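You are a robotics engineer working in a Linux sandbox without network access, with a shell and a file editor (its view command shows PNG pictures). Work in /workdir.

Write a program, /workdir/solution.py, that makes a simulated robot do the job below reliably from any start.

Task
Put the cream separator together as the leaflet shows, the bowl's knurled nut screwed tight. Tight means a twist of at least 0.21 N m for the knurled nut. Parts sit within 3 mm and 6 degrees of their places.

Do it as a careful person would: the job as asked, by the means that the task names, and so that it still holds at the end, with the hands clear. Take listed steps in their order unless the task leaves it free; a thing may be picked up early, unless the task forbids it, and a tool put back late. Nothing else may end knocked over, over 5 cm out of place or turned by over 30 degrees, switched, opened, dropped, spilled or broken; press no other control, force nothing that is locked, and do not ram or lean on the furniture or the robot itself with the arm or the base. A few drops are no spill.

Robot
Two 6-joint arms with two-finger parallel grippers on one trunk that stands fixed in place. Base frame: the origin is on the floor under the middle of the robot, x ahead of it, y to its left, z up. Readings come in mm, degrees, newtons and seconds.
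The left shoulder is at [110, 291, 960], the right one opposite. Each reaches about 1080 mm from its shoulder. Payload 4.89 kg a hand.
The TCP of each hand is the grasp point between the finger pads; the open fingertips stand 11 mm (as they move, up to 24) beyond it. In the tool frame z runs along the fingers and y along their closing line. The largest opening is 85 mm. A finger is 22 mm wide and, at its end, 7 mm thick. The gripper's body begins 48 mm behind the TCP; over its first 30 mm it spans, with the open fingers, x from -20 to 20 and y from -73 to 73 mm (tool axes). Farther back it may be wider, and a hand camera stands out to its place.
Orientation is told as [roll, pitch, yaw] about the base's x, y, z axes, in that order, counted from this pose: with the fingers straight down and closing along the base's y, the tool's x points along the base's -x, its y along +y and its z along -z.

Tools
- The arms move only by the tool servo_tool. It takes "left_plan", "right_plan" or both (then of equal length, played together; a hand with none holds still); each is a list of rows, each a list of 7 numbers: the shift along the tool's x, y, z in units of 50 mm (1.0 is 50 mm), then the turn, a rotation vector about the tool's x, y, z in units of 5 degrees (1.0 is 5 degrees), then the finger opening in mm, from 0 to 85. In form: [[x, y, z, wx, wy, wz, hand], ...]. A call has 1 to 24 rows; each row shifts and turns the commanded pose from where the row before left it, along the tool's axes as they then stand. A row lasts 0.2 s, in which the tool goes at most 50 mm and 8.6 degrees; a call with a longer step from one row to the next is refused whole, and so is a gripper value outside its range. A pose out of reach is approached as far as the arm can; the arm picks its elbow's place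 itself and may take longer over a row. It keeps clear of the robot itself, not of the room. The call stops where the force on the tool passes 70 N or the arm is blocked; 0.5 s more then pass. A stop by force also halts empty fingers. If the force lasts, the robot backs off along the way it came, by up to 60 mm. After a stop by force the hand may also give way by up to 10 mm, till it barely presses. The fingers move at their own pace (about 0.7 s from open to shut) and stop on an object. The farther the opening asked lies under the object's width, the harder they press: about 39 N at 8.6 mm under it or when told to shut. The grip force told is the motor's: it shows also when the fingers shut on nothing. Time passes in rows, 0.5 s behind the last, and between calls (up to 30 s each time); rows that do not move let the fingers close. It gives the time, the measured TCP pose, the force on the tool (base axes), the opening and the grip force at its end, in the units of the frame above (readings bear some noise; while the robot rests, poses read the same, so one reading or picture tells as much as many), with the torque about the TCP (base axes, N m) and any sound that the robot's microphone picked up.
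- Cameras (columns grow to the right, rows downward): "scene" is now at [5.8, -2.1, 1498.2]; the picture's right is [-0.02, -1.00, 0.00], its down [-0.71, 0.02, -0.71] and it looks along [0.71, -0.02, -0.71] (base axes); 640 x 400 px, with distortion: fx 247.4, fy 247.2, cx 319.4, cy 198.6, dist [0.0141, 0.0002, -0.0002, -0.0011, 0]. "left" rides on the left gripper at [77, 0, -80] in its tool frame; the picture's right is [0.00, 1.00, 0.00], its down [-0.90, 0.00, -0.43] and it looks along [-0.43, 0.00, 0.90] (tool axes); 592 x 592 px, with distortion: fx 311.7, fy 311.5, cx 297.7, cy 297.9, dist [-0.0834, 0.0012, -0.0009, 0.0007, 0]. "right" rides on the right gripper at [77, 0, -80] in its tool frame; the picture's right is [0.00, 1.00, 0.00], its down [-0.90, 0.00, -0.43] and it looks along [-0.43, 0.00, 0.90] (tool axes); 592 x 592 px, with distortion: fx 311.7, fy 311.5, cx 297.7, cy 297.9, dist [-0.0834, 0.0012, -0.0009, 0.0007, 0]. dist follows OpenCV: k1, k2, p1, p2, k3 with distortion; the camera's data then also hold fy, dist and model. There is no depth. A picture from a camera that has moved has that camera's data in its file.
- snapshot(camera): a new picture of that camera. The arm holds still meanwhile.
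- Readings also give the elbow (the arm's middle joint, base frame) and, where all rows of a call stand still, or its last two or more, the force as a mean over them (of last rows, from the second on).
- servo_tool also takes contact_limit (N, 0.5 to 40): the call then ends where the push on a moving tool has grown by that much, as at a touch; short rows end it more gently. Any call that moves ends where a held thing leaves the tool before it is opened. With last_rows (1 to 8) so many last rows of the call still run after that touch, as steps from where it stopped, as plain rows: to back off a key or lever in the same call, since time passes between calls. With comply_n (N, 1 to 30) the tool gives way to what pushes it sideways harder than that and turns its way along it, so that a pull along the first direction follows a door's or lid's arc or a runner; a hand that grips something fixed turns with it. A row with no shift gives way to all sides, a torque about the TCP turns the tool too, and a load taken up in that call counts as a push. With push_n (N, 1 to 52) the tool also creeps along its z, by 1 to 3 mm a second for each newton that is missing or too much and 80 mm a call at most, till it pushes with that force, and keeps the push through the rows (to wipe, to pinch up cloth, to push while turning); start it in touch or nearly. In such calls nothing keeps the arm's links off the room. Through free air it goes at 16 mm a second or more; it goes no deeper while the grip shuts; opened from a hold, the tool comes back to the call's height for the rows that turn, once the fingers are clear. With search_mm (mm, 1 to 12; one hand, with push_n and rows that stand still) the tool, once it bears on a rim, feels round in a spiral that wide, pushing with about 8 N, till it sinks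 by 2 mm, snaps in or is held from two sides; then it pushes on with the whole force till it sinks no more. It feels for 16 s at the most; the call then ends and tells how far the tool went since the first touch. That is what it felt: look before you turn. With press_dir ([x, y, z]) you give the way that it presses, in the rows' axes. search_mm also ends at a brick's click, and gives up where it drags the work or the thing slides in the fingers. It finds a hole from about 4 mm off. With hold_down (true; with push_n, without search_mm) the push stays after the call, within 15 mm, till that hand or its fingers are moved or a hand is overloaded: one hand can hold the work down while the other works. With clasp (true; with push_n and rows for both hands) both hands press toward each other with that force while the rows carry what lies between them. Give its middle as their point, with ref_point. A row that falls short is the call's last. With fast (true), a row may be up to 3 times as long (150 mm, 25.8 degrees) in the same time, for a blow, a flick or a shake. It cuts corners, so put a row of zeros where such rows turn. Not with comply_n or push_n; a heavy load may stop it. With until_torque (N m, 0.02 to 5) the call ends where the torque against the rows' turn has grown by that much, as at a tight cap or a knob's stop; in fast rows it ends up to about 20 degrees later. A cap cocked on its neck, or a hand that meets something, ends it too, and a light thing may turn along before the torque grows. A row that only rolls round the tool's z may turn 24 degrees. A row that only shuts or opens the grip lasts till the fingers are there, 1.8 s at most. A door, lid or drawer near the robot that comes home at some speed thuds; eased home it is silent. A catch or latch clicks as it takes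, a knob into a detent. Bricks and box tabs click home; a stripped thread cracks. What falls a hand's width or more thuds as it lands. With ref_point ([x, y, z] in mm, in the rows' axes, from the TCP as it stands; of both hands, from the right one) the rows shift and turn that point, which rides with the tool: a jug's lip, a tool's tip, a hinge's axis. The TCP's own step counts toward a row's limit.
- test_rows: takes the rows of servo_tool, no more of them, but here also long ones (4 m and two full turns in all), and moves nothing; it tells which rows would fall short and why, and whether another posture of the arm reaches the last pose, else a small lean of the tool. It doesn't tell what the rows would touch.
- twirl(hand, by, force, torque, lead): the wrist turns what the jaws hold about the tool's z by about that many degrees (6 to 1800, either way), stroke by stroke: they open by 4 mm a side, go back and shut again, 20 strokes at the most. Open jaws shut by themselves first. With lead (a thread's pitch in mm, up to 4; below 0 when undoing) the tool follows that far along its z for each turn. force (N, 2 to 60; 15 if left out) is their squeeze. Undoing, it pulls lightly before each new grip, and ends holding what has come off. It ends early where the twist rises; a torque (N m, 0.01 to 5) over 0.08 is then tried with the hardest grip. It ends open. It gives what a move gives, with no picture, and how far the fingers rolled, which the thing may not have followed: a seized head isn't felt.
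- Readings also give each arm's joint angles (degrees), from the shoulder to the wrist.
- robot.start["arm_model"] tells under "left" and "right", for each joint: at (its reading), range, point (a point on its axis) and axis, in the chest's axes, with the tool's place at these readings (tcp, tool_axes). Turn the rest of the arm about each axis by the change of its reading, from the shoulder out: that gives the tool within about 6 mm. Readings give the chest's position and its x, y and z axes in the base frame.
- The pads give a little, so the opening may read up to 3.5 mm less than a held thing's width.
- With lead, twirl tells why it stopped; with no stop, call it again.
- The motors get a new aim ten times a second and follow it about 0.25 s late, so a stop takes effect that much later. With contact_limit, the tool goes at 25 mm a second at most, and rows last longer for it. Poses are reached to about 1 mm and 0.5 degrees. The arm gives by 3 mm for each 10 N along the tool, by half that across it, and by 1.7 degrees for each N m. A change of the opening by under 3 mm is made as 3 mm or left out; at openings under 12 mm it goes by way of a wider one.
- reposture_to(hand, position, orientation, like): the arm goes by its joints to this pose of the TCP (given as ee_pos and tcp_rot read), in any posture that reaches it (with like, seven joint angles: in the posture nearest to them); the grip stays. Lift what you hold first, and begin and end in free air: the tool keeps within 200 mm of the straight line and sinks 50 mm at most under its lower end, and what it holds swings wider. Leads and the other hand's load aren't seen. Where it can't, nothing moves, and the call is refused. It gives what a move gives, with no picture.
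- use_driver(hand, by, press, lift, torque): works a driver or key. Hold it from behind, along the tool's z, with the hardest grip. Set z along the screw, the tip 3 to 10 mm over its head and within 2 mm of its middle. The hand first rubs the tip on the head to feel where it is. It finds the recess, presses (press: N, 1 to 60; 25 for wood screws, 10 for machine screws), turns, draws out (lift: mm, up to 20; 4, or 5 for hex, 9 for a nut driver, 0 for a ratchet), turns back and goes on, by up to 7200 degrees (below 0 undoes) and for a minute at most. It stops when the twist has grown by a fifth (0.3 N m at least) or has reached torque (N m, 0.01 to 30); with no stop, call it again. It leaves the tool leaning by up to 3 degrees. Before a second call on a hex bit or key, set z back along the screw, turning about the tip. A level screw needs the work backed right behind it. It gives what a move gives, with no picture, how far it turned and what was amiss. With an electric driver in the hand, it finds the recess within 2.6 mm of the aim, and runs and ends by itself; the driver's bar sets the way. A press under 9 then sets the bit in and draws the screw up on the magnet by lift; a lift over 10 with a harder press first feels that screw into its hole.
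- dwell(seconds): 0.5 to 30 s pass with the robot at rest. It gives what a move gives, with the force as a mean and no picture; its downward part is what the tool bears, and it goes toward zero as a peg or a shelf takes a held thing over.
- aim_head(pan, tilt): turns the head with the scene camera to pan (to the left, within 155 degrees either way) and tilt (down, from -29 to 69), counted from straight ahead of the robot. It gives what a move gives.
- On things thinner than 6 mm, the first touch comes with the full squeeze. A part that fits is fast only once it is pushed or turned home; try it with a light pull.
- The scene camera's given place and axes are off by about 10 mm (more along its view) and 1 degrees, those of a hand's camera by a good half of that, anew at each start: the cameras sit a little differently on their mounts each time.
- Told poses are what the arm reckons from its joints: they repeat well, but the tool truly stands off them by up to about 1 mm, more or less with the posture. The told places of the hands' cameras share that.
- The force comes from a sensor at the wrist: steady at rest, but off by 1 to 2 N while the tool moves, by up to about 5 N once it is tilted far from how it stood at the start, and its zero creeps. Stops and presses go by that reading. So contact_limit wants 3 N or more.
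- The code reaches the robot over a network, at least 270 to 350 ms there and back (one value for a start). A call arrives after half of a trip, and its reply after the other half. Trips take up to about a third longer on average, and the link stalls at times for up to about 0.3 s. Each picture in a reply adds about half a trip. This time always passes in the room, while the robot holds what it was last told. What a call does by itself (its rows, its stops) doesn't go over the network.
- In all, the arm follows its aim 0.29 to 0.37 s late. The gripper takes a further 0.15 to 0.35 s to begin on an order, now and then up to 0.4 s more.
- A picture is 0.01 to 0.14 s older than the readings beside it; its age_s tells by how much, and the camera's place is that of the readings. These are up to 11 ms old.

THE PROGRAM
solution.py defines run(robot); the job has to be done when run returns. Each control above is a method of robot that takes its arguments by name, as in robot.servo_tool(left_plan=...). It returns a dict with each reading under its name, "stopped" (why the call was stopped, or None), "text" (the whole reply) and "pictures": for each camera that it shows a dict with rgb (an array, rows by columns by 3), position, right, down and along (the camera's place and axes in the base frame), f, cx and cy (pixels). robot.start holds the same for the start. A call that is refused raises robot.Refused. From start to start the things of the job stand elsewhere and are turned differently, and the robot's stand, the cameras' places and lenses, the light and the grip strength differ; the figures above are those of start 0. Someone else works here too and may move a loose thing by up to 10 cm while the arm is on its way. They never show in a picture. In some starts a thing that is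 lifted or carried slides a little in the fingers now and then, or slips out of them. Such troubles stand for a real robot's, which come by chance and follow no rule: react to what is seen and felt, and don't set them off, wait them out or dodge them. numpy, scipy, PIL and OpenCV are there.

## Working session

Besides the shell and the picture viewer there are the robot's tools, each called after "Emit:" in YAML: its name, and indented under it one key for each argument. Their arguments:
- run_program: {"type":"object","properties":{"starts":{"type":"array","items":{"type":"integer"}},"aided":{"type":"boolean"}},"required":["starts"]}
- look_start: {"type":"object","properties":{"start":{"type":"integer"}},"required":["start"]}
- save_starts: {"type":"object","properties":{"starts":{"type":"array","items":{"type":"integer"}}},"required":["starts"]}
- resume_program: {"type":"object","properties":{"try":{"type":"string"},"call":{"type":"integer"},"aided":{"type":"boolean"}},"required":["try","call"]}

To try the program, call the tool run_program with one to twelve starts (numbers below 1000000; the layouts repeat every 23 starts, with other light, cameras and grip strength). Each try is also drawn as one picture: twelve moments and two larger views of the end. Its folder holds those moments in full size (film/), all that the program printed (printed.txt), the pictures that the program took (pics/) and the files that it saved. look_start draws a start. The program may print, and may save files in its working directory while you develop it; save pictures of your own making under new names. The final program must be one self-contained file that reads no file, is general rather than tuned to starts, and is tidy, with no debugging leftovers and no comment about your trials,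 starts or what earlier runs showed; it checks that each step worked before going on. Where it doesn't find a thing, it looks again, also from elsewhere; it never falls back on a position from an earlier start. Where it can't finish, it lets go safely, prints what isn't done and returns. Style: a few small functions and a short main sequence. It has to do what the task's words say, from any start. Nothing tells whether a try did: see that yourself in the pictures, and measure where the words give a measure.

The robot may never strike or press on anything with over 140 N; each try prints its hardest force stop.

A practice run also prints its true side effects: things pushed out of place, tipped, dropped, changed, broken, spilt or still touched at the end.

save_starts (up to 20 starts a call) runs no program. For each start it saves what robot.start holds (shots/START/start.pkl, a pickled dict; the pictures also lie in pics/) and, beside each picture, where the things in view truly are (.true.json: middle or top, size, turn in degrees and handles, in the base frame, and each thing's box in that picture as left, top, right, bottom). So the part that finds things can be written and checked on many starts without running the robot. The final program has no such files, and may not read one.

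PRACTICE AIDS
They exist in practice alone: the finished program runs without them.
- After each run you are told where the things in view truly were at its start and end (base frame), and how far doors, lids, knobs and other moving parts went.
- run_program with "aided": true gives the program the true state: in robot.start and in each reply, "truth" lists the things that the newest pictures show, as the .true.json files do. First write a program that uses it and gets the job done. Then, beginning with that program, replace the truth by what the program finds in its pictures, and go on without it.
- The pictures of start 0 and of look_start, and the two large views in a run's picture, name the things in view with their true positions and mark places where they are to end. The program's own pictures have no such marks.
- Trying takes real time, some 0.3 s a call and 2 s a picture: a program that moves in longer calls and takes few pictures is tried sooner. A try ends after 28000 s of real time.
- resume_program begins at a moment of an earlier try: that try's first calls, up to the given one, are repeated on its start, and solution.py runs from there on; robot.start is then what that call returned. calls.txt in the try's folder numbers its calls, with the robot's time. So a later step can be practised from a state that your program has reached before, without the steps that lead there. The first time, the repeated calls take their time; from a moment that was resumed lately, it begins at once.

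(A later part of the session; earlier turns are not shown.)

```bash
cd /workdir && cat src/40_bench.py
```

```text
# ---------------------------------------------------------------- what stands where

@dataclass(eq=False)
class Thing:
    shape: Shape
    pose: Pose

    def __iter__(self):
        return iter((self.shape, self.pose))

    @property
    def middle(self):
        return self.pose.apply(self.shape.height / 2 * UP)

    @property
    def tilt(self):
        return angle_between(self.pose.R[:, 2], UP)

    @property
    def fallen(self):
        """Whether the part lies otherwise than it does at rest on the table."""
        if self.shape is PEG:
            return abs(self.tilt - 87) > 6 or self.pose.p[2] > TABLE + 9
        return self.tilt > 6

    @property
    def skin(self):
        """Points all over the part."""
        return self.pose.apply(np.vstack([self.shape.skin, PIPES.get(self.shape, np.zeros((0, 3)))]))

    def off_pipe(self, points):
        """How far points are from a spout's pipe and from the room under it."""
        offsets = points[:, None] - self.pose.apply(PIPES[self.shape])
        return np.maximum(np.linalg.norm(offsets[..., :2], axis=2), offsets[..., 2]).min(1) - 10

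    def overturn(self):
        self.pose = self.pose @ Pose(self.shape.height * UP, turn([180, 0, 0]))


def best_turn(views, thing, marks, radii=None, screens=(), period=360):
    """The turn at which a row of marks shows the part's colour, and edges at these radii; and how well it does."""
    shape, pose = thing
    angles = np.arange(0, period, 0.5)
    local = np.array([marks @ turn(angle * UP).T for angle in angles])
    points = pose.apply(local)
    along = unit(points[:, -1:] - points[:, :1])
    votes, counts = np.zeros((2, len(angles)))
    for view in views:
        seen = visible(view, shape, pose, local.reshape(-1, 3), screens).reshape(len(angles), -1)
        right = view.at(view.mask(shape.colour), view.project(points))
        if radii is not None:
            side = radii[:, None] * unit(np.cross(along, view.eye.p - points))
            pixels, normals = view.normals(np.array([points + side, points - side]), along)
            right = (0.4 + 0.6 * right) * alignment(view.at(view.field, pixels), normals).mean(0)
        votes, counts = votes + (seen * right).sum(1), counts + seen.sum(1)
    share = votes / np.maximum(counts, len(marks) * 0.7)
    near = np.arange(-24, 25)
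    peak = max(range(len(angles)), key=lambda i: share[(i + near[22:-22]) % len(angles)].sum())
    weights = np.maximum(share[(peak + near) % len(angles)] - 0.5 * share[peak], 0)
    return angles[peak] + 0.5 * near @ weights / max(weights.sum(), 1e-6), share[peak]


def largest(mask, least):
    """The largest patch of a mask, without what is narrower than least cells."""
    labels = ndimage.label(ndimage.binary_opening(mask, np.ones((least, least))))[0]
    return ((labels == np.bincount(labels[labels > 0], minlength=1).argmax()) & (labels > 0)).astype(np.uint8)


def distance_map(mask):
    """For cells of 5 mm, the distance from the mask; below 0 within it."""
    outside, inside = (cv2.distanceTransform(m, cv2.DIST_L2, 5).clip(0, 400) for m in (1 - mask, mask))
    return 5 * (outside - inside)


def left_end(views):
    """How far the table reaches to the left, where it meets the wall."""
    ys = np.arange(300, 900, 2.0)
    cells = np.stack(np.meshgrid(np.arange(650, 1150, 10.0), ys, [TABLE]), -1)[:, :, 0]
    green = np.any([view.shows(cells) & view.at(view.mask(GREEN), view.project(cells)) for view in views], 0)
    return ys[green.mean(1) > 0.3].max(initial=500)


class Bench:
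    """The table, the housing with what is built on it, and the loose parts."""

    def __init__(self, views, centre):
        self.housing = Thing(HOUSING, upright(*centre, TABLE))
        feet = np.vstack([np.array([[98, 0, 6], [101, 0, 6]]) @ turn(a * UP).T for a in (60, 180, 300)])
        self.facing = (best_turn(views, self.housing, feet, period=120)[0] + 60) % 120 - 60
        self.stack, self.loose, self.stands = [self.housing], [], []
        self.last_seen, self.tried, self.used, self.searches, self.shaken = {}, [], [], 0, False
        self.cells = np.stack(np.meshgrid(np.arange(400, 1400, 5.0), np.arange(-900, 900, 5.0), [TABLE]), -1)[:, :, 0]
        top = largest(self.seen_as(views, GREEN), 5)
        self.inland = -distance_map(cv2.fillConvexPoly(top, cv2.convexHull(cv2.findNonZero(top)), 1))
        self.to_leaflet = self.to_board = self.left_end = None

    def map_board(self):
        """Maps the board and its three rows of three stands from the parts that rest on them."""
        places = np.array([thing.pose.p for thing in self.loose if thing.shape.rest > TABLE])
        steps = [heading(b - a) for a, b in product(places, places) if abs(apart(a, b) - 85) < 5]
        if not steps:
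            raise Trouble("the board with the discs is not to be seen")
        axes = turn(np.degrees(np.angle(np.exp(4j * np.radians(steps)).sum())) / 4 * UP)
        board = Pose(axes @ ((places @ axes).min(0) + (places @ axes).max(0)) / 2, axes).at_height(TABLE)
        self.to_board = np.abs(board.inverse().apply(self.cells)[..., :2]).max(-1) - 125
        grid = [(x, y) for x, y in product((-85, 0, 85), repeat=2) if y or x < 85]
        self.stands = [Thing(STAND, board @ upright(x, y, 0)) for x, y in grid]
        self.stands += [Thing(BAR, board @ upright(x, 0, 0)) for x in range(55, 116, 15)]

    def map_leaflet(self, views):
        """Maps the part of the table that the leaflet stands on and hides."""
        tall = self.seen_as(views, GREY) & ~self.seen_as(views, GREEN)
        self.to_leaflet = distance_map(largest(tall & (self.to_board > 10) & (self.inland > 15), 9))

    @property
    def things(self):
        return self.stack + self.loose

    @property
    def obstacles(self):
        """The known things, and the missing ones that may be on the tower."""
        lost = [seat for seat in TOWER if self.missing(seat.shape) and self.seen_on_tower(seat.shape)]
        return self.things + [Thing(seat.shape, self.housing.pose.at_height(seat.height + 10)) for seat in lost]

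    def seen_on_tower(self, shape):
        return shape in self.last_seen and apart(self.last_seen[shape], self.housing.pose.p) < 50

    def rides(self, shape):
        """The float stays in its chamber and the peg in its tank while these are fitted anew."""
        return self.seen_on_tower(shape) and not self.seated({FLOAT: CHAMBER, PEG: TANK}.get(shape, HOUSING))

    def missing(self, shape):
        return COUNTS[shape] - sum(thing.shape is shape for thing in self.things)

    def at_hand(self, shape):
        """The loose parts of a shape, the fallen and the nearest to the housing first; none while one is missing."""
        things = [thing for thing in self.loose if thing.shape is shape and not self.missing(shape)]
        return sorted(things, key=lambda thing: (not thing.fallen, apart(thing.pose.p, self.housing.pose.p)))

    def forget(self, thing):
        self.loose.remove(thing)
        self.last_seen[thing.shape] = thing.middle

    def seated(self, shape):
        return next((thing for thing in self.stack if thing.shape is shape), None)

    def goals(self, seat):
        """The poses in which a part may end on its seat."""
        return [upright(*self.seated(seat.guide).pose.p[:2], seat.height, self.facing + yaw) for yaw in seat.yaws]

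    def without(self, thing):
        other = copy(self)
        other.loose = [some for some in self.loose if some is not thing]
        return other

    def ahead_of(self, seat):
        """The bench as it will be when the turn of this part of the tower comes."""
        later = copy(self)
        for earlier in TOWER[:TOWER.index(seat)]:
            if not self.seated(earlier.shape):
                later.stack = later.stack + [Thing(earlier.shape, later.goals(earlier)[0])]
                later.loose = [thing for thing in later.loose if thing.shape is not earlier.shape]
        return later

    def seen_as(self, views, colour):
        """Which cells some view shows in this colour, known parts left aside."""
        return np.any([view.shows(self.cells) & view.at(view.mask(colour) & ~view.covered(self.things),
                                                        view.project(self.cells)) for view in views], 0)

    def lookup(self, grid, points):
        index = np.round((points[..., :2] - self.cells[0, 0, :2]) / 5).astype(int)
        return grid[index[..., 1].clip(0, grid.shape[0] - 1), index[..., 0].clip(0, grid.shape[1] - 1)]

    def on_stand(self, places):
        return np.any([apart(places, stand.pose.p) < 6 for stand in self.stands], 0)

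    def room_for(self, shape, places, level=TABLE):
        """At which places a part can rest at this level, and is not in another's place."""
        free = self.lookup(self.inland, places) > 5
        if self.stands and shape is not PEG:
            free &= self.on_stand(places) if level > TABLE else self.lookup(self.to_board, places) > 0.8 * shape.radius
        for thing in [self.housing] + self.loose:
            if thing.shape is not PEG:
                least = 0.8 * sum(45 if s is TANK else s.radius for s in (thing.shape, shape))
                free &= apart(places, thing.pose.p) > least
        return free

    def screens(self, view, point, but=None):
        """The parts that may stand between the camera and a point."""
        def near(thing):
            line, offset = (view.eye.p - point)[:2], (thing.pose.p - point)[:2]
            share = np.clip(offset @ line / max(line @ line, 1), 0, 1)
            return np.linalg.norm(offset - share * line) < thing.shape.radius + 60
        return [thing for thing in self.things if thing is not but and thing.shape.height > 40 and near(thing)]

    def refit(self, view, thing, windows=WINDOWS, but=None):
        """A sighting of a thing that rests about where it is thought to."""
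        screens = self.screens(view, thing.middle, but or thing)
        if thing.shape is PEG:
            return fit_lying_peg(view, thing.pose, screens)
        seen = fit([view], *thing, (4, 4, 0.3), screens=screens, windows=windows)
        seen.pose = Pose(seen.pose.at_height(thing.pose.p[2]).p, thing.pose.R)
        return seen

    def judge(self, views, thing, unseen=0.0):
        """How well the views agree that a thing is there; its pose is taken from the best of them."""
        seen = [self.refit(view, thing, (3, 1.5)) for view in views if view.shows(thing.middle + 10 * UP)]
        seen = sorted((s for s in seen if s.share > 0.4), key=lambda s: -s.worth)[:2]
        if not seen:
            return unseen
        thing.pose = seen[0].pose
        return np.mean([s.worth for s in seen]) * (0.8 + 0.1 * len(seen))

    def suspects(self, views, shape, level):
        """What looks like a part at rest at this level, in any of the views."""
        found = []
        for view in views:
            for seen in search(view, shape, view.on_plane(view.centre, TABLE)[0], 400, level, self.missing(shape) + 2,
                               lambda places: self.room_for(shape, places, level)):
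                thing = Thing(shape, seen.pose if shape is PEG else upright(*seen.pose.p[:2], level))
                if seen.worth > 0.35 and all(np.linalg.norm(thing.middle - other.middle) > 4 for other in found):
                    found.append(thing)
        return found

    def take_stock(self, views, shapes=COUNTS, least=0.45):
        """Adds the parts that the views show at rest and that are not known yet."""
        for shape in filter(self.missing, shapes):
            levels = {shape.rest, TABLE} if self.stands else {shape.rest}
            found = [(self.judge(views, thing), level, thing)
                     for level in levels for thing in self.suspects(views, shape, level)]
            for worth, level, thing in sorted(found, key=lambda entry: -entry[0]):
                log('  stock', shape.name, thing.middle, round(worth, 2)) if worth > 0.3 else None #DBG
                if self.missing(shape) and worth > least and self.room_for(shape, thing.middle[None], level)[0]:
                    self.enter(views, thing)

    def enter(self, views, thing):
        """Lists a loose part; a spout only if it shows which way its pipe points."""
        if self.align(views, thing):
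            self.loose.append(thing)

    def align(self, views, thing):
        """Turns a spout's x along its pipe; false if the views do not show that."""
        if thing.shape not in PIPES:
            return True
        others = [other for other in self.things if other is not thing and other.shape.radius > 40]
        yaw, share = best_turn(views, thing, PIPES[thing.shape], PIPE_RADII, others)
        log('  pipe', thing.shape.name, round(heading(thing.pose.R[:, 0]), 1), 'by', round(wrap(yaw), 1), round(share, 2)) #DBG
        if share > 0.3:
            thing.pose = thing.pose @ upright(0, 0, 0, yaw)
        return share > 0.3

    def odd_patches(self, view, shape):
        """The mask of what has a part's colour and lies over the table, and is no known thing."""
        alike = [thing for thing in self.things if shape.colour in (thing.shape.colour, BLACK)]
        known = view.covered(alike) | view.covered([self.housing])
        known &= ~view.covered([thing for thing in self.stack if thing.shape is TANK and shape is PEG], -8)
        pixels = np.r_[np.argwhere(view.mask(shape.colour) & ~known), [(0, 0)]]
        ground = view.on_plane(pixels[:, ::-1], TABLE)
        odd = (self.lookup(self.inland, ground) > 0) & view.shows(ground)
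        odd &= self.lookup(self.to_leaflet, ground) > (10 if shape.colour == GREY else -25)
        mask = np.zeros(known.shape, np.uint8)
        mask[tuple(pixels[odd].T)] = 1
        if shape is not SEAL:
            mask = cv2.morphologyEx(mask, cv2.MORPH_OPEN, np.ones((5, 5)))
        for patch in cv2.findContours(cv2.dilate(mask, np.ones((7, 7))), cv2.RETR_EXTERNAL, cv2.CHAIN_APPROX_SIMPLE)[0]:
            if len(patch) > 8:
                cv2.fillConvexPoly(mask, cv2.convexHull(patch), 1)
        return mask > 0, known

    def strays(self, views, shape, near):
        """Places where several views show something that may be this part, the likeliest first."""
        cells = self.cells[::2, ::2, None] + np.arange(6, 330, 12)[:, None] * UP
        room = np.any([apart(cells, thing.middle) < thing.shape.radius for thing in self.stack], 0)
        room |= cells[..., 2] < TABLE + 2 * shape.radius + 50
        room &= np.minimum(self.lookup(self.inland, cells), self.lookup(self.to_leaflet, cells)) > 0
        ayes, noes = np.zeros((2, room.sum()))
        for view in views:
            shown, pixels = view.shows(cells[room]), view.project(cells[room])
            odd, known = (view.at(mask, pixels) for mask in self.odd_patches(view, shape))
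            ayes, noes = ayes + (shown & odd), noes + (shown & ~odd & ~known)
        solid = np.zeros(room.shape, bool)
        solid[room] = (ayes >= 2) & (noes <= ayes / 3)
        labels, count = ndimage.label(solid)
        lumps = [cells[labels == label] for label in range(1, count + 1)]
        lumps = [lump for lump in lumps if len(lump) > min(shape.radius ** 2 * shape.height / 3000, 20) + 1]
        log('  strays', [(l.mean(0).round().tolist(), len(l)) for l in lumps][:9]) #DBG
        lumps.sort(key=lambda lump: (apart(lump.mean(0), near) + 150) / min(len(lump), 2 * shape.radius) ** 0.5)
        return [lump.mean(0) for lump in lumps]

    def off_leaflet(self, points):
        """How far points are in front of the leaflet, which leans back."""
        return self.lookup(self.to_leaflet, points) + 0.2 * (points[:, 2] - TABLE)

    def clearance(self, points, but=None):
        """The least distance of points from the other parts, the stands, the leaflet and the wall."""
        gaps = [np.maximum(self.off_leaflet(points), points[:, 2] - LEAFLET), self.left_end + 25 - points[:, 1]]
        if but is None or but.skin[:, 2].min() < BOARD - 3:
            gaps.append(np.maximum(self.lookup(self.to_board, points), points[:, 2] - BOARD))
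        for thing in self.things + self.stands:
            local = thing.pose.inverse().apply(points)
            if thing.shape is TANK and thing in self.stack:
                local[:, 2] = local[:, 2].clip(0)
            if thing is not but:
                gaps.append(thing.shape.distance(local))
            if thing.shape in PIPES:
                gaps.append(thing.off_pipe(points))
        return np.min(gaps)

    def headroom(self, points, things):
        """How far points may sink and still pass over everything; loose parts may have been moved a little."""
        tops = np.where(self.off_leaflet(points) < 8, LEAFLET, TABLE + 45)
        for thing in things:
            skin, middle = thing.skin, thing.middle
            near = apart(points, middle) < apart(skin, middle).max() + (20 if thing in self.stack else 100)
            tops[near] = np.maximum(tops[near], skin[:, 2].max())
        return (points[:, 2] - tops).min() - 20


# ---------------------------------------------------------------- the first look round

def sight_housing(view, centre, span):
    """The housing in a view whose camera may sit some way off its told place."""
    seen = [s for rise in range(-21, 22, 3) for s in search(view, HOUSING, centre, span, TABLE + rise, most=1)]
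    seen = [fit([view], HOUSING, s.pose, (5, 5, 5), (0.3, 0.3, 0)) for s in sorted(seen, key=lambda s: -s.worth)[:4]]
    return best_of(s for s in seen if s.worth > 0.55)


def park(arm, height=1100.0):
    """Takes an arm out of the other's way."""
    aside = arm.reachable(Pose(np.array([500, 480 * arm.sign, max(height, arm.pose.p[2])]), tool_axes(0)))
    if apart(arm.pose.p, aside.p) > 25 or arm.pose.p[2] < height - 10:
        arm.roam(arm.pose.at_height(aside.p[2]), aside)


def view_from(arm, pose):
    arm.opening = 85.0
    arm.roam(pose)
    return arm.look()


def overview(arm, shift=0.0, height=1090.0):
    """Views of this arm's half of the table, the last one toward its middle."""
    return [view_from(arm, Pose(np.array([x + shift, y * arm.sign + shift, height]), tool_axes(0, lean)))
            for x, y, lean in ((630, 440, 0), (850, 400, 20), (760, 100, 5))]


def view_housing(arm, views):
    """Looks at the housing from several sides, which shows where it is and how the camera sits."""
    for retry in (0, -60, 60):
        seen = sight_housing((overview(arm, retry) if retry else views)[-1], (780, 0), 280)
        if seen is None:
            continue
        bearing = arm.bearing(seen.pose.p) + retry / 3
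        above = arm.reachable(Pose(seen.pose.at_height(990).p, tool_axes(bearing)))
        close = [view_from(arm, Pose(above.p - drop * UP, tool_axes(bearing + yaw)))
                 for drop, yaw in ((0, 0), (70, -100), (70, 0), (70, 100))]
        sightings = [(view, HOUSING, s.pose, HOUSING) for view in close if (s := sight_housing(view, seen.pose.p, 30))]
        arm.roam(above)
        if len(sightings) >= 3:
            return close, calibrate(arm, sightings)
    raise Trouble("the housing is not to be seen")


def calibrate_on_parts(arm, bench, views):
    """Finds how the arm's camera sits from all the standing parts that it saw; returns the housing's place."""
    sightings = [(view, thing, fit([view], *thing, (5, 5, 1), screens=bench.screens(view, thing.pose.p, thing)))
                 for thing in bench.things for view in views if view.arm is arm and thing.shape is not PEG]
    good = [(view, thing.shape, seen.pose, thing) for view, thing, seen in sightings if seen.worth > 0.6]
    return calibrate(arm, good)


def survey(arms):
    """Finds the housing, the loose parts and the fixtures, and calibrates both hand cameras on them."""
    wide, close = [], []
    park(arms[1])
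    arms[0].left_limit = left_end([view_from(arms[0], Pose(np.array([630, 320, 1090.0]), tool_axes(0)))]) - 50
    for arm in arms:
        wide += overview(arm)
        views, centre = view_housing(arm, wide)
        close += views
        park(arm)
    bench = Bench(wide + close, centre)
    bench.take_stock(wide + close[::4])
    bench.housing.pose = upright(*np.mean([calibrate_on_parts(arm, bench, wide + close) for arm in arms], 0), TABLE)
    for thing in bench.loose:
        bench.judge(wide + close, thing)
    bench.take_stock(wide + close[::4])
    for arm, shift in product(arms, (50, -50)):
        if any(bench.missing(shape) for shape in COUNTS if shape.rest > TABLE):
            bench.take_stock(overview(arm, shift))
            park(arm)
    bench.map_board()
    bench.map_leaflet(wide + close)
    bench.left_end = left_end(wide + close)
    arms[0].left_limit = bench.left_end - 30
    log('left end', bench.left_end) #DBG
    return bench
```

```bash
cd /workdir && cat src/50_hands.py
```

```text
# ---------------------------------------------------------------- planning a move

@dataclass
class Grip:
    """The width between the pads, where they bear on a part and how far the fingertips reach past that place."""
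    width: float
    height: float
    depth: float
    floor: float
    play: float
    offset: float = 0.0
    roll: float = 0.0
    press: float = 0.0

    def tool(self, yaw, lean, side=0):
        """The tool's pose in the part's frame, with the fingertips no lower than the floor."""
        axes = tool_axes(yaw, lean, -self.roll * side)
        tips = self.height * UP + side * self.offset * towards(yaw + 90) + self.depth * axes[:, 2]
        if self.press and lean:
            tips += 8 * towards(yaw)
        tool = Pose(tips - fingertip(self.width) * axes[:, 2], axes)
        return tool.shifted(max(self.floor - self.lowest(tool), 0) * UP)

    def lowest(self, tool):
        """The height of the lowest corner of the fingertips."""
        return tool.apply(fingertip(self.width) * UP)[2] - np.abs(tool.R[2, :2]) @ [11, self.width / 2 + 7]


GRIPS = {BASE: Grip(17.6, 62, 14, 35, 20), SEAL: Grip(6, 2, 4.5, -8, 9, 31.8, 15), DISC: Grip(56, 1, 4, -8, 12),
         TOP_DISC: Grip(25, 26, 7, 18, 16), HOOD: Grip(34, 49, 8, 40, 18), NUT: Grip(31.6, 8, 6, 1.5, 14),
         SKIM: Grip(4.5, 55, 5, 45, 10, 60.3), CREAM: Grip(4.8, 42, 7, 28, 12, 60.3),
         CHAMBER: Grip(59.2, 32, 12, 14, 16), FLOAT: Grip(12.8, 25, 7, 17.5, 10),
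         TANK: Grip(7.5, 88, 14, 62, 20, 84.6, 13)}
FLAT_GRIPS = {DISC: Grip(56, 1, 1, 3, 6, press=25), SEAL: Grip(6, 2, 1, 3, 10, 31.8, press=10)}
GIRTH_GRIPS = {shape: Grip(2 * shape.radius, height, 8, -np.inf, 15)
               for shape, height in {BASE: 5, DISC: 1, TOP_DISC: 1, HOOD: 11, NUT: 6, FLOAT: 6}.items()}
BOWL_GRIP, PIPE_GRIP = Grip(68, 12, 9, -5, 17), Grip(18.5, 0, 8, -8, 30)
CAMERA_BOX = np.array([(x, y, z) for x, z in ((58, -66), (71, -72), (85, -79), (98, -85), (105, -115))
                       for y in (-24, 0, 24)])
FLANGE, NUT_DOWN, CEILING = 850.0, 906.5, 1250.0
PITCH, TWIST = 1.5, 0.35


def hull(opening):
    """Points on the outside of the gripper, its camera and the wrist, in the tool's frame."""
    half, tip = opening / 2, fingertip(opening)
    corners = np.array([(11, half, tip), (11, half + 7, tip), (11, half + 9, tip - 20), (13, half + 14, tip - 38),
                        (18, half / 2 + 48, -45), (20, half / 4 + 63, -72), (35, 38, -100), (42, 42, -230)])
    side = np.vstack([np.linspace(a, b, 3 + int(abs(a[2] - b[2]) / 15)) for a, b in zip(corners, corners[1:])])
    body = [side * [a, b, 1] for a, b in product((-1, 0, 1), (-1, 1))] + [side[-12:] * [a, 0, 1] for a in (-1, 1)]
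    return np.vstack(body + [CAMERA_BOX, circle(50, -128, 12), list(product((-20, 0, 20), (-25, 0, 25), (-48,)))])


def peg_grasps(peg):
    """The lying peg is taken by its head or, to be laid elsewhere, by its shaft."""
    grips = [(along, Grip(11.5, 0, 4.5, 0, 9, roll=12)) for along in (25, 50, 75)]
    if not peg.fallen:
        grips.append((110, Grip(14.2 if abs(peg.pose.R[2, 0]) > 0.5 else 37.4, 2, 8, 0, 10)))
    for (along, grip), flip, lean, side in product(grips, (0, 180), range(-60, 46, 5), (-1, 0, 1)):
        place = peg.pose.apply(along * UP)
        if grip.roll or not side:
            tool = replace(grip, floor=TABLE + 1 - place[2]).tool(heading(peg.pose.R[:, 2]) + flip, lean, side)
            yield abs(lean) / 3 + 8 * abs(side), grip, tool.shifted(place)


def head_grasps(peg):
    """A peg that stands up is taken by its head."""
    for yaw, lean in product(range(0, 360, 90), range(-50, 51, 10)):
        grip = Grip(37.4 if yaw % 180 else 14.2, 110, 8, 0, 10)
        yield abs(lean) / 5, grip, peg.pose @ grip.tool(yaw, lean)


def fallen_grasps(thing):
    """A fallen part is taken from any side, where it is usually held or round its widest place."""
    usual, ground = GRIPS[thing.shape], max(thing.skin[:, 2].min(), TABLE)
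    ways = [(usual, lean) for lean in (range(-45, 46, 15) if usual.offset else range(-90, 91, 10))]
    if thing.shape in GIRTH_GRIPS:
        ways += [(GIRTH_GRIPS[thing.shape], lean) for lean in range(50, 311, 10)]
    for (grip, lean), side, yaw in product(ways, (-1, 1) if usual.offset else (0,), range(0, 360, 15)):
        tool = thing.pose @ grip.tool(yaw, lean, side)
        sunk = max(ground + 0.5 - grip.lowest(tool), 0)
        if (sunk * np.abs(tool.R[2]) < [7.5, 3, min(grip.depth - 2, 5)]).all():
            cost = angle_between(tool.R[:, 2], -UP) / 3 + 40 * abs(tool.R[2, 1]) + 2 * sunk
            yield cost, grip, tool.shifted(sunk * UP)


def pipe_grasps(spout):
    """To be laid otherwise, a fallen spout is taken by its pipe."""
    for roll, lean in product(range(0, 360, 15), (0, 15, 30)):
        tool = spout.pose @ Pose(PIPES[spout.shape][2], turn([roll, 0, 0])) @ PIPE_GRIP.tool(180, lean)
        if tool.apply(hull(PIPE_GRIP.width + PIPE_GRIP.play))[:, 2].min() > TABLE + 2:
            yield 20 + angle_between(tool.R[:, 2], -UP) / 3, PIPE_GRIP, tool


def standing_grasps(thing):
    """A standing part is taken from above; a thin one that lies flat, with the very tips of the fingers."""
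    flat = thing.shape in FLAT_GRIPS and thing.pose.p[2] < BOARD + 4
    grip = (FLAT_GRIPS if flat else GRIPS)[thing.shape]
    leans = (0, 10, 20) if flat else (0, 6, 12, 18, 24, 30, 38, 45)
    for lean, side, yaw in product(leans, (-1, 1) if grip.offset else (0,), range(0, 360, 10)):
        yield lean * (4 if flat else 1), grip, thing.pose @ grip.tool(yaw, lean, side)


def grasps(thing):
    """Ways to take a thing, as (cost, grip, tool pose)."""
    if thing.shape is PEG:
        return peg_grasps(thing) if thing.tilt > 60 else head_grasps(thing)
    if not thing.fallen:
        return standing_grasps(thing)
    return [*fallen_grasps(thing), *(pipe_grasps(thing) if thing.shape in PIPES else ())]


@dataclass
class Plan:
    """How an arm is to take a thing and bring it to a goal; held is the thing's pose in the tool's frame."""
    arm: Arm
    thing: Thing
    grip: Grip
    held: Pose
    goal: Pose
    cost: float

    def tool(self, pose):
        return pose @ self.held.inverse()

    @property
    def carried(self):
        return Thing(self.thing.shape, self.arm.pose @ self.held)

    @property
    def gripped(self):
        return -3.5 < self.arm.width - self.grip.width < 3


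def strain(arm, tool, rise):
    """How awkward a pose is for an arm; infinite where it cannot take it and rise from it."""
    if tool.R[2, 2] > -0.3 or tool.apply(CAMERA_BOX)[:, 2].min() < TABLE + 10 or tool.p[1] * arm.sign < -350:
        return np.inf
    spare = arm.spare(tool.shifted(rise * UP))
    spare = min(spare, arm.spare(tool)) if spare > 3 else spare
    twist = abs(wrap(heading(tool.R[:, 1]) - 90 - arm.bearing(tool.p)))
    return max(20 - spare, 0) + twist / 15 if spare > 3 else np.inf


def crowding(arm, bench, tool, opening, but):
    """How near the hand and the arm come to other things; infinite where they would touch."""
    points, links = hull(opening), arm.links(tool)
    gap = min(bench.clearance(tool.apply(points), but), min(bench.clearance(links), links[:, 2].min() - TABLE) - 55,
              tool.apply(points[points[:, 2] < -30])[:, 2].min() - TABLE)
    return 2 * max(12 - gap, 0) if gap > 1.5 else np.inf


def rises_clear(arm, bench, tool, load, but):
    """Whether the hand gets past the tower when it rises from here, though the arm has to draw it in."""
    top = max(thing.skin[:, 2].max() for thing in bench.stack) + 80
    return all(bench.clearance(pose.apply(load), but) > 8 for pose in arm.column(tool, tool.p[2] + 60, top)
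               if apart(pose.p, tool.p) > 3)


def hindrance(plan, bench, pose):
    """How much other things are in the way of a plan's hand when the thing has this pose."""
    tool, opening = plan.tool(pose), plan.grip.width + plan.grip.play
    bench = bench.without(plan.thing) if plan.grip is PIPE_GRIP else bench
    cost = crowding(plan.arm, bench, tool, opening, plan.thing)
    load = np.vstack([hull(opening), Thing(plan.thing.shape, plan.held).skin])
    return cost if cost < np.inf and rises_clear(plan.arm, bench, tool, load, plan.thing) else np.inf


def staleness(arm, bench, tool):
    """A way that was tried in vain counts against those like it."""
    return 15 * sum(other is arm and np.linalg.norm(turn_vector(axes.T @ tool.R)) < 25 for other, axes in bench.tried)


def plan_move(arms, bench, thing, goals, rise=45):
    """The easiest way to take a thing and to bring it down from rise mm above one of goals(grip, held)."""
    def ending(goal):
        askew = 0 if thing.shape is PEG else angle_between(goal.R[:, 2], UP)
        return replace(plan, goal=goal, cost=plan.cost + askew + strain(arm, plan.tool(goal), rise))

    lift = 45 if thing.middle[2] < TABLE + 70 else rise
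    ways = [(cost + strain(arm, tool, lift), arm, grip, tool) for cost, grip, tool in grasps(thing) for arm in arms]
    best = Plan(None, thing, None, None, None, np.inf)
    for cost, arm, grip, tool in sorted(ways, key=lambda way: way[0]):
        if cost >= best.cost:
            break
        plan = Plan(arm, thing, grip, tool.inverse() @ thing.pose, None, cost + staleness(arm, bench, tool))
        plans = sorted(map(ending, goals(grip, plan.held)), key=lambda some: some.cost)[:6]
        taking = hindrance(plan, bench, thing.pose) if plans and plans[0].cost < best.cost else np.inf
        for plan in plans:
            plan.cost += taking
            if plan.cost < best.cost and apart(plan.goal.p, bench.housing.pose.p) > 50:
                plan.cost += hindrance(plan, bench, plan.goal)
            best = plan if plan.cost < best.cost else best
    return best if best.arm else None


def plan_seating(arms, bench, thing, seat):
    """A plan that brings a thing to its seat, held from above and in the camera's sight; a large one must stand."""
    def goals(grip, held):
        least, most = (0.48, 0.83) if thing.shape is PEG else (-0.3, 0.72)
        firm = not (grip is PIPE_GRIP or thing.shape is PEG and grip.roll)
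        return bench.goals(seat) if firm and least < -held.R[0, 2] < most and held.R[2, 2] < 0 else []

    if thing.fallen and thing.shape in LARGE:
        return None
    return plan_move(arms, bench, thing, goals, seat.entry + 12 - seat.height)


def resting_places(bench, thing):
    """Poses for a thing on free parts of the table, the roomiest and handiest first."""
    poses = []
    for x, y, yaw in product(range(640, 900, 40), range(-520, 560, 40), range(0, 360, 30)):
        if thing.shape is PEG:
            pose = lying_peg(np.array([x, y]), yaw, abs(thing.pose.R[2, 0]) > 0.5)
        elif yaw == 0 or thing.shape in PIPES:
            pose = upright(x, y, TABLE, yaw)
        else:
            continue
        skin = Thing(thing.shape, pose).skin
        room = min(bench.clearance(skin), bench.lookup(bench.inland, skin).min(),
                   apart(pose.p, bench.housing.pose.p) - 170, *(apart(pose.p, place) - 90 for place in bench.used))
        if room > 15:
            poses.append((apart(pose.p, thing.pose.p) / 10 - min(room, 70 if thing.fallen else 45), pose))
    return [pose for _, pose in sorted(poses, key=lambda pair: pair[0])]


def lowered(shape, axes, gap):
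    """The pose of a part in this attitude with its middle over the origin and its lowest point gap mm high."""
    tipped = Thing(shape, Pose(0 * UP, axes))
    return tipped.pose.shifted((gap - tipped.skin[:, 2].min()) * UP - tipped.middle * [1, 1, 0])


def ways_down(thing, place, held):
    """The poses in which a thing so held may be put down at a place: upright, or else askew, to fall upright."""
    shape, fingers, poses = thing.shape, held.R[2], []
    if shape is PEG:
        return [place, place @ upright(0, 0, 0, 180)]
    tilts = {max(angle_between(fingers, -UP) - lean, 0) for lean in (range(30, 71, 10) if thing.fallen else (90,))}
    for tilt in (tilt for tilt in tilts if tilt < 0.8 * heading([0.42 * shape.height, shape.radius])):
        pose = lowered(shape, turn(tilt * unit(np.cross(fingers, -UP))), 8 * (tilt > 0))
        lift = max(12 - (pose @ held.inverse()).apply(CAMERA_BOX)[:, 2].min(), 0)
        yaws = range(0, 1 if shape in PIPES else 360, 20) if lift < 22 * (tilt > 0) + 1 else ()
        poses += [place @ upright(0, 0, lift, yaw) @ pose for yaw in yaws]
    return poses


def handy_places(arms, bench, thing, seat):
    """A few places, well apart, from which a thing at rest could be taken to its seat."""
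    later, places = bench.ahead_of(seat) if seat in TOWER else copy(bench), []
    later.tried = []
    for rank, place in enumerate(resting_places(bench, thing)[:400]):
        if len(places) < 12 and all(apart(place.p, other.p) > 80 for other in places):
            onward = plan_seating(arms, later, Thing(thing.shape, place), seat)
            if onward and onward.cost < 25 + rank / 4:
                places.append(place)
                yield place


def plan_setting_down(arms, bench, thing, place):
    return plan_move(arms, bench, thing, lambda grip, held: ways_down(thing, place, held))


def plan_halfway(arms, bench, thing, seat, place, on_side):
    """A plan that lays a fallen thing, like a wheel on its side or as it lies, so that it can then be set upright."""
    def goals(grip, held):
        return [pose for pose in poses if grip.lowest(pose @ held.inverse()) > TABLE]

    def leads_on(laid):
        return (plan_seating(arms, others, laid, seat) or plan_setting_down(arms, others, laid, place)
                or shape in PIPES and not on_side and plan_halfway(arms, others, laid, seat, place, True))

    shape, others = thing.shape, bench.without(thing)
    attitudes = [turn([0, 20, 0]) @ turn([roll, 0, 0]) for roll in (90, -90)] if on_side else [thing.pose.R]
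    poses = [place @ upright(0, 0, 0, yaw) @ lowered(shape, axes, 1) for axes in attitudes for yaw in range(0, 360, 30)]
    poses = [pose for pose in poses if others.clearance(Thing(shape, pose).skin) > 10]
    while plan := plan_move(arms, bench, thing, goals):
        if leads_on(Thing(shape, plan.goal)):
            return plan
        poses = [pose for pose in poses if pose is not plan.goal]
    return None


def plan_shift(arms, bench, thing, seat):
    """A plan that lays a thing where it can be taken for its seat; failing that, where it can be turned over."""
    places = []
    for place in handy_places(arms, bench.without(thing), thing, seat):
        if plan := plan_setting_down(arms, bench, thing, place):
            return plan
        places.append(place)
    ways = product((True, False) if thing.shape in (SKIM, CREAM, NUT) else (False,), places[:5] if thing.fallen else ())
    return next(filter(None, (plan_halfway(arms, bench, thing, seat, place, on_side) for on_side, place in ways)), None)


def plan_clearing(arms, bench, thing):
    """A plan that shifts the neighbour that keeps the hands from a thing."""
    def within_grasp(room):
        return plan_move(arms, room, thing, lambda grip, held: [thing.pose])

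    near = [other for other in bench.loose if other is not thing and other.shape.rest == TABLE
            and apart(other.skin, thing.middle).min() < 150]
    for other in [] if within_grasp(bench) else sorted(near, key=lambda other: apart(other.middle, thing.middle)):
        if within_grasp(bench.without(other)):
            away = copy(bench)
            away.used = [*bench.used, *(thing.middle + circle(140, 0, 8))]
            return plan_shift(arms, away, other, next(seat for seat in BOWL + TOWER if seat.shape is other.shape))
    return None


def strokes(arm, thing):
    """Short strokes of the shut fingers against a thing: its shift, and the tool's poses from first to last."""
    offsets, ground = thing.skin - thing.middle, np.r_[thing.middle[:2], max(thing.skin[:, 2].min(), TABLE)]
    for lean, twist in product((0, 25, 45, 60), (-90, 0, 90)):
        tool = Pose(0 * UP, tool_axes(arm.bearing(ground), lean) @ turn(twist * UP))
        tool = (tool @ upright(0, 0, -fingertip(0))).shifted(ground + (2 + np.abs(tool.R[2, :2]) @ [11, 7]) * UP)
        for way, side in product(range(0, 360, 20), (-0.6, 0, 0.6)):
            along, across = towards(way), towards(way + 90)
            aside = side * (offsets @ across).max()
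            touch = (offsets @ along)[np.abs(offsets @ across - aside) < 20].min(initial=0)
            yield 35 * along, [tool.shifted(aside * across + (touch + reach) * along) for reach in (-17, 5, 28)]


def plan_nudge(arms, bench, thing):
    """The arm and the stroke that best push a thing out into the open."""
    def scope(shift):
        skin = thing.skin + shift
        room = min(bench.clearance(skin, thing), bench.lookup(bench.inland, skin).min() - 20, 30)
        return 2 * room - abs(skin[:, 0].mean() - 760) / 3

    def effort(arm, stroke):
        return max(strain(arm, tool, 45) for tool in stroke) + staleness(arm, bench, stroke[0])

    ways = [(effort(arm, stroke) - scope(shift), arm, stroke) for arm in arms for shift, stroke in strokes(arm, thing)]
    least, best = np.inf, (None, None)
    for cost, arm, stroke in sorted(ways, key=lambda way: way[0]):
        if cost >= least:
            break
        cost += max(crowding(arm, bench, tool, 0, but) for tool, but in zip(stroke, (None, thing, thing))) / 2
        if cost < least and rises_clear(arm, bench, stroke[0], hull(0), thing):
            least, best = cost, (arm, stroke)
    return best
```

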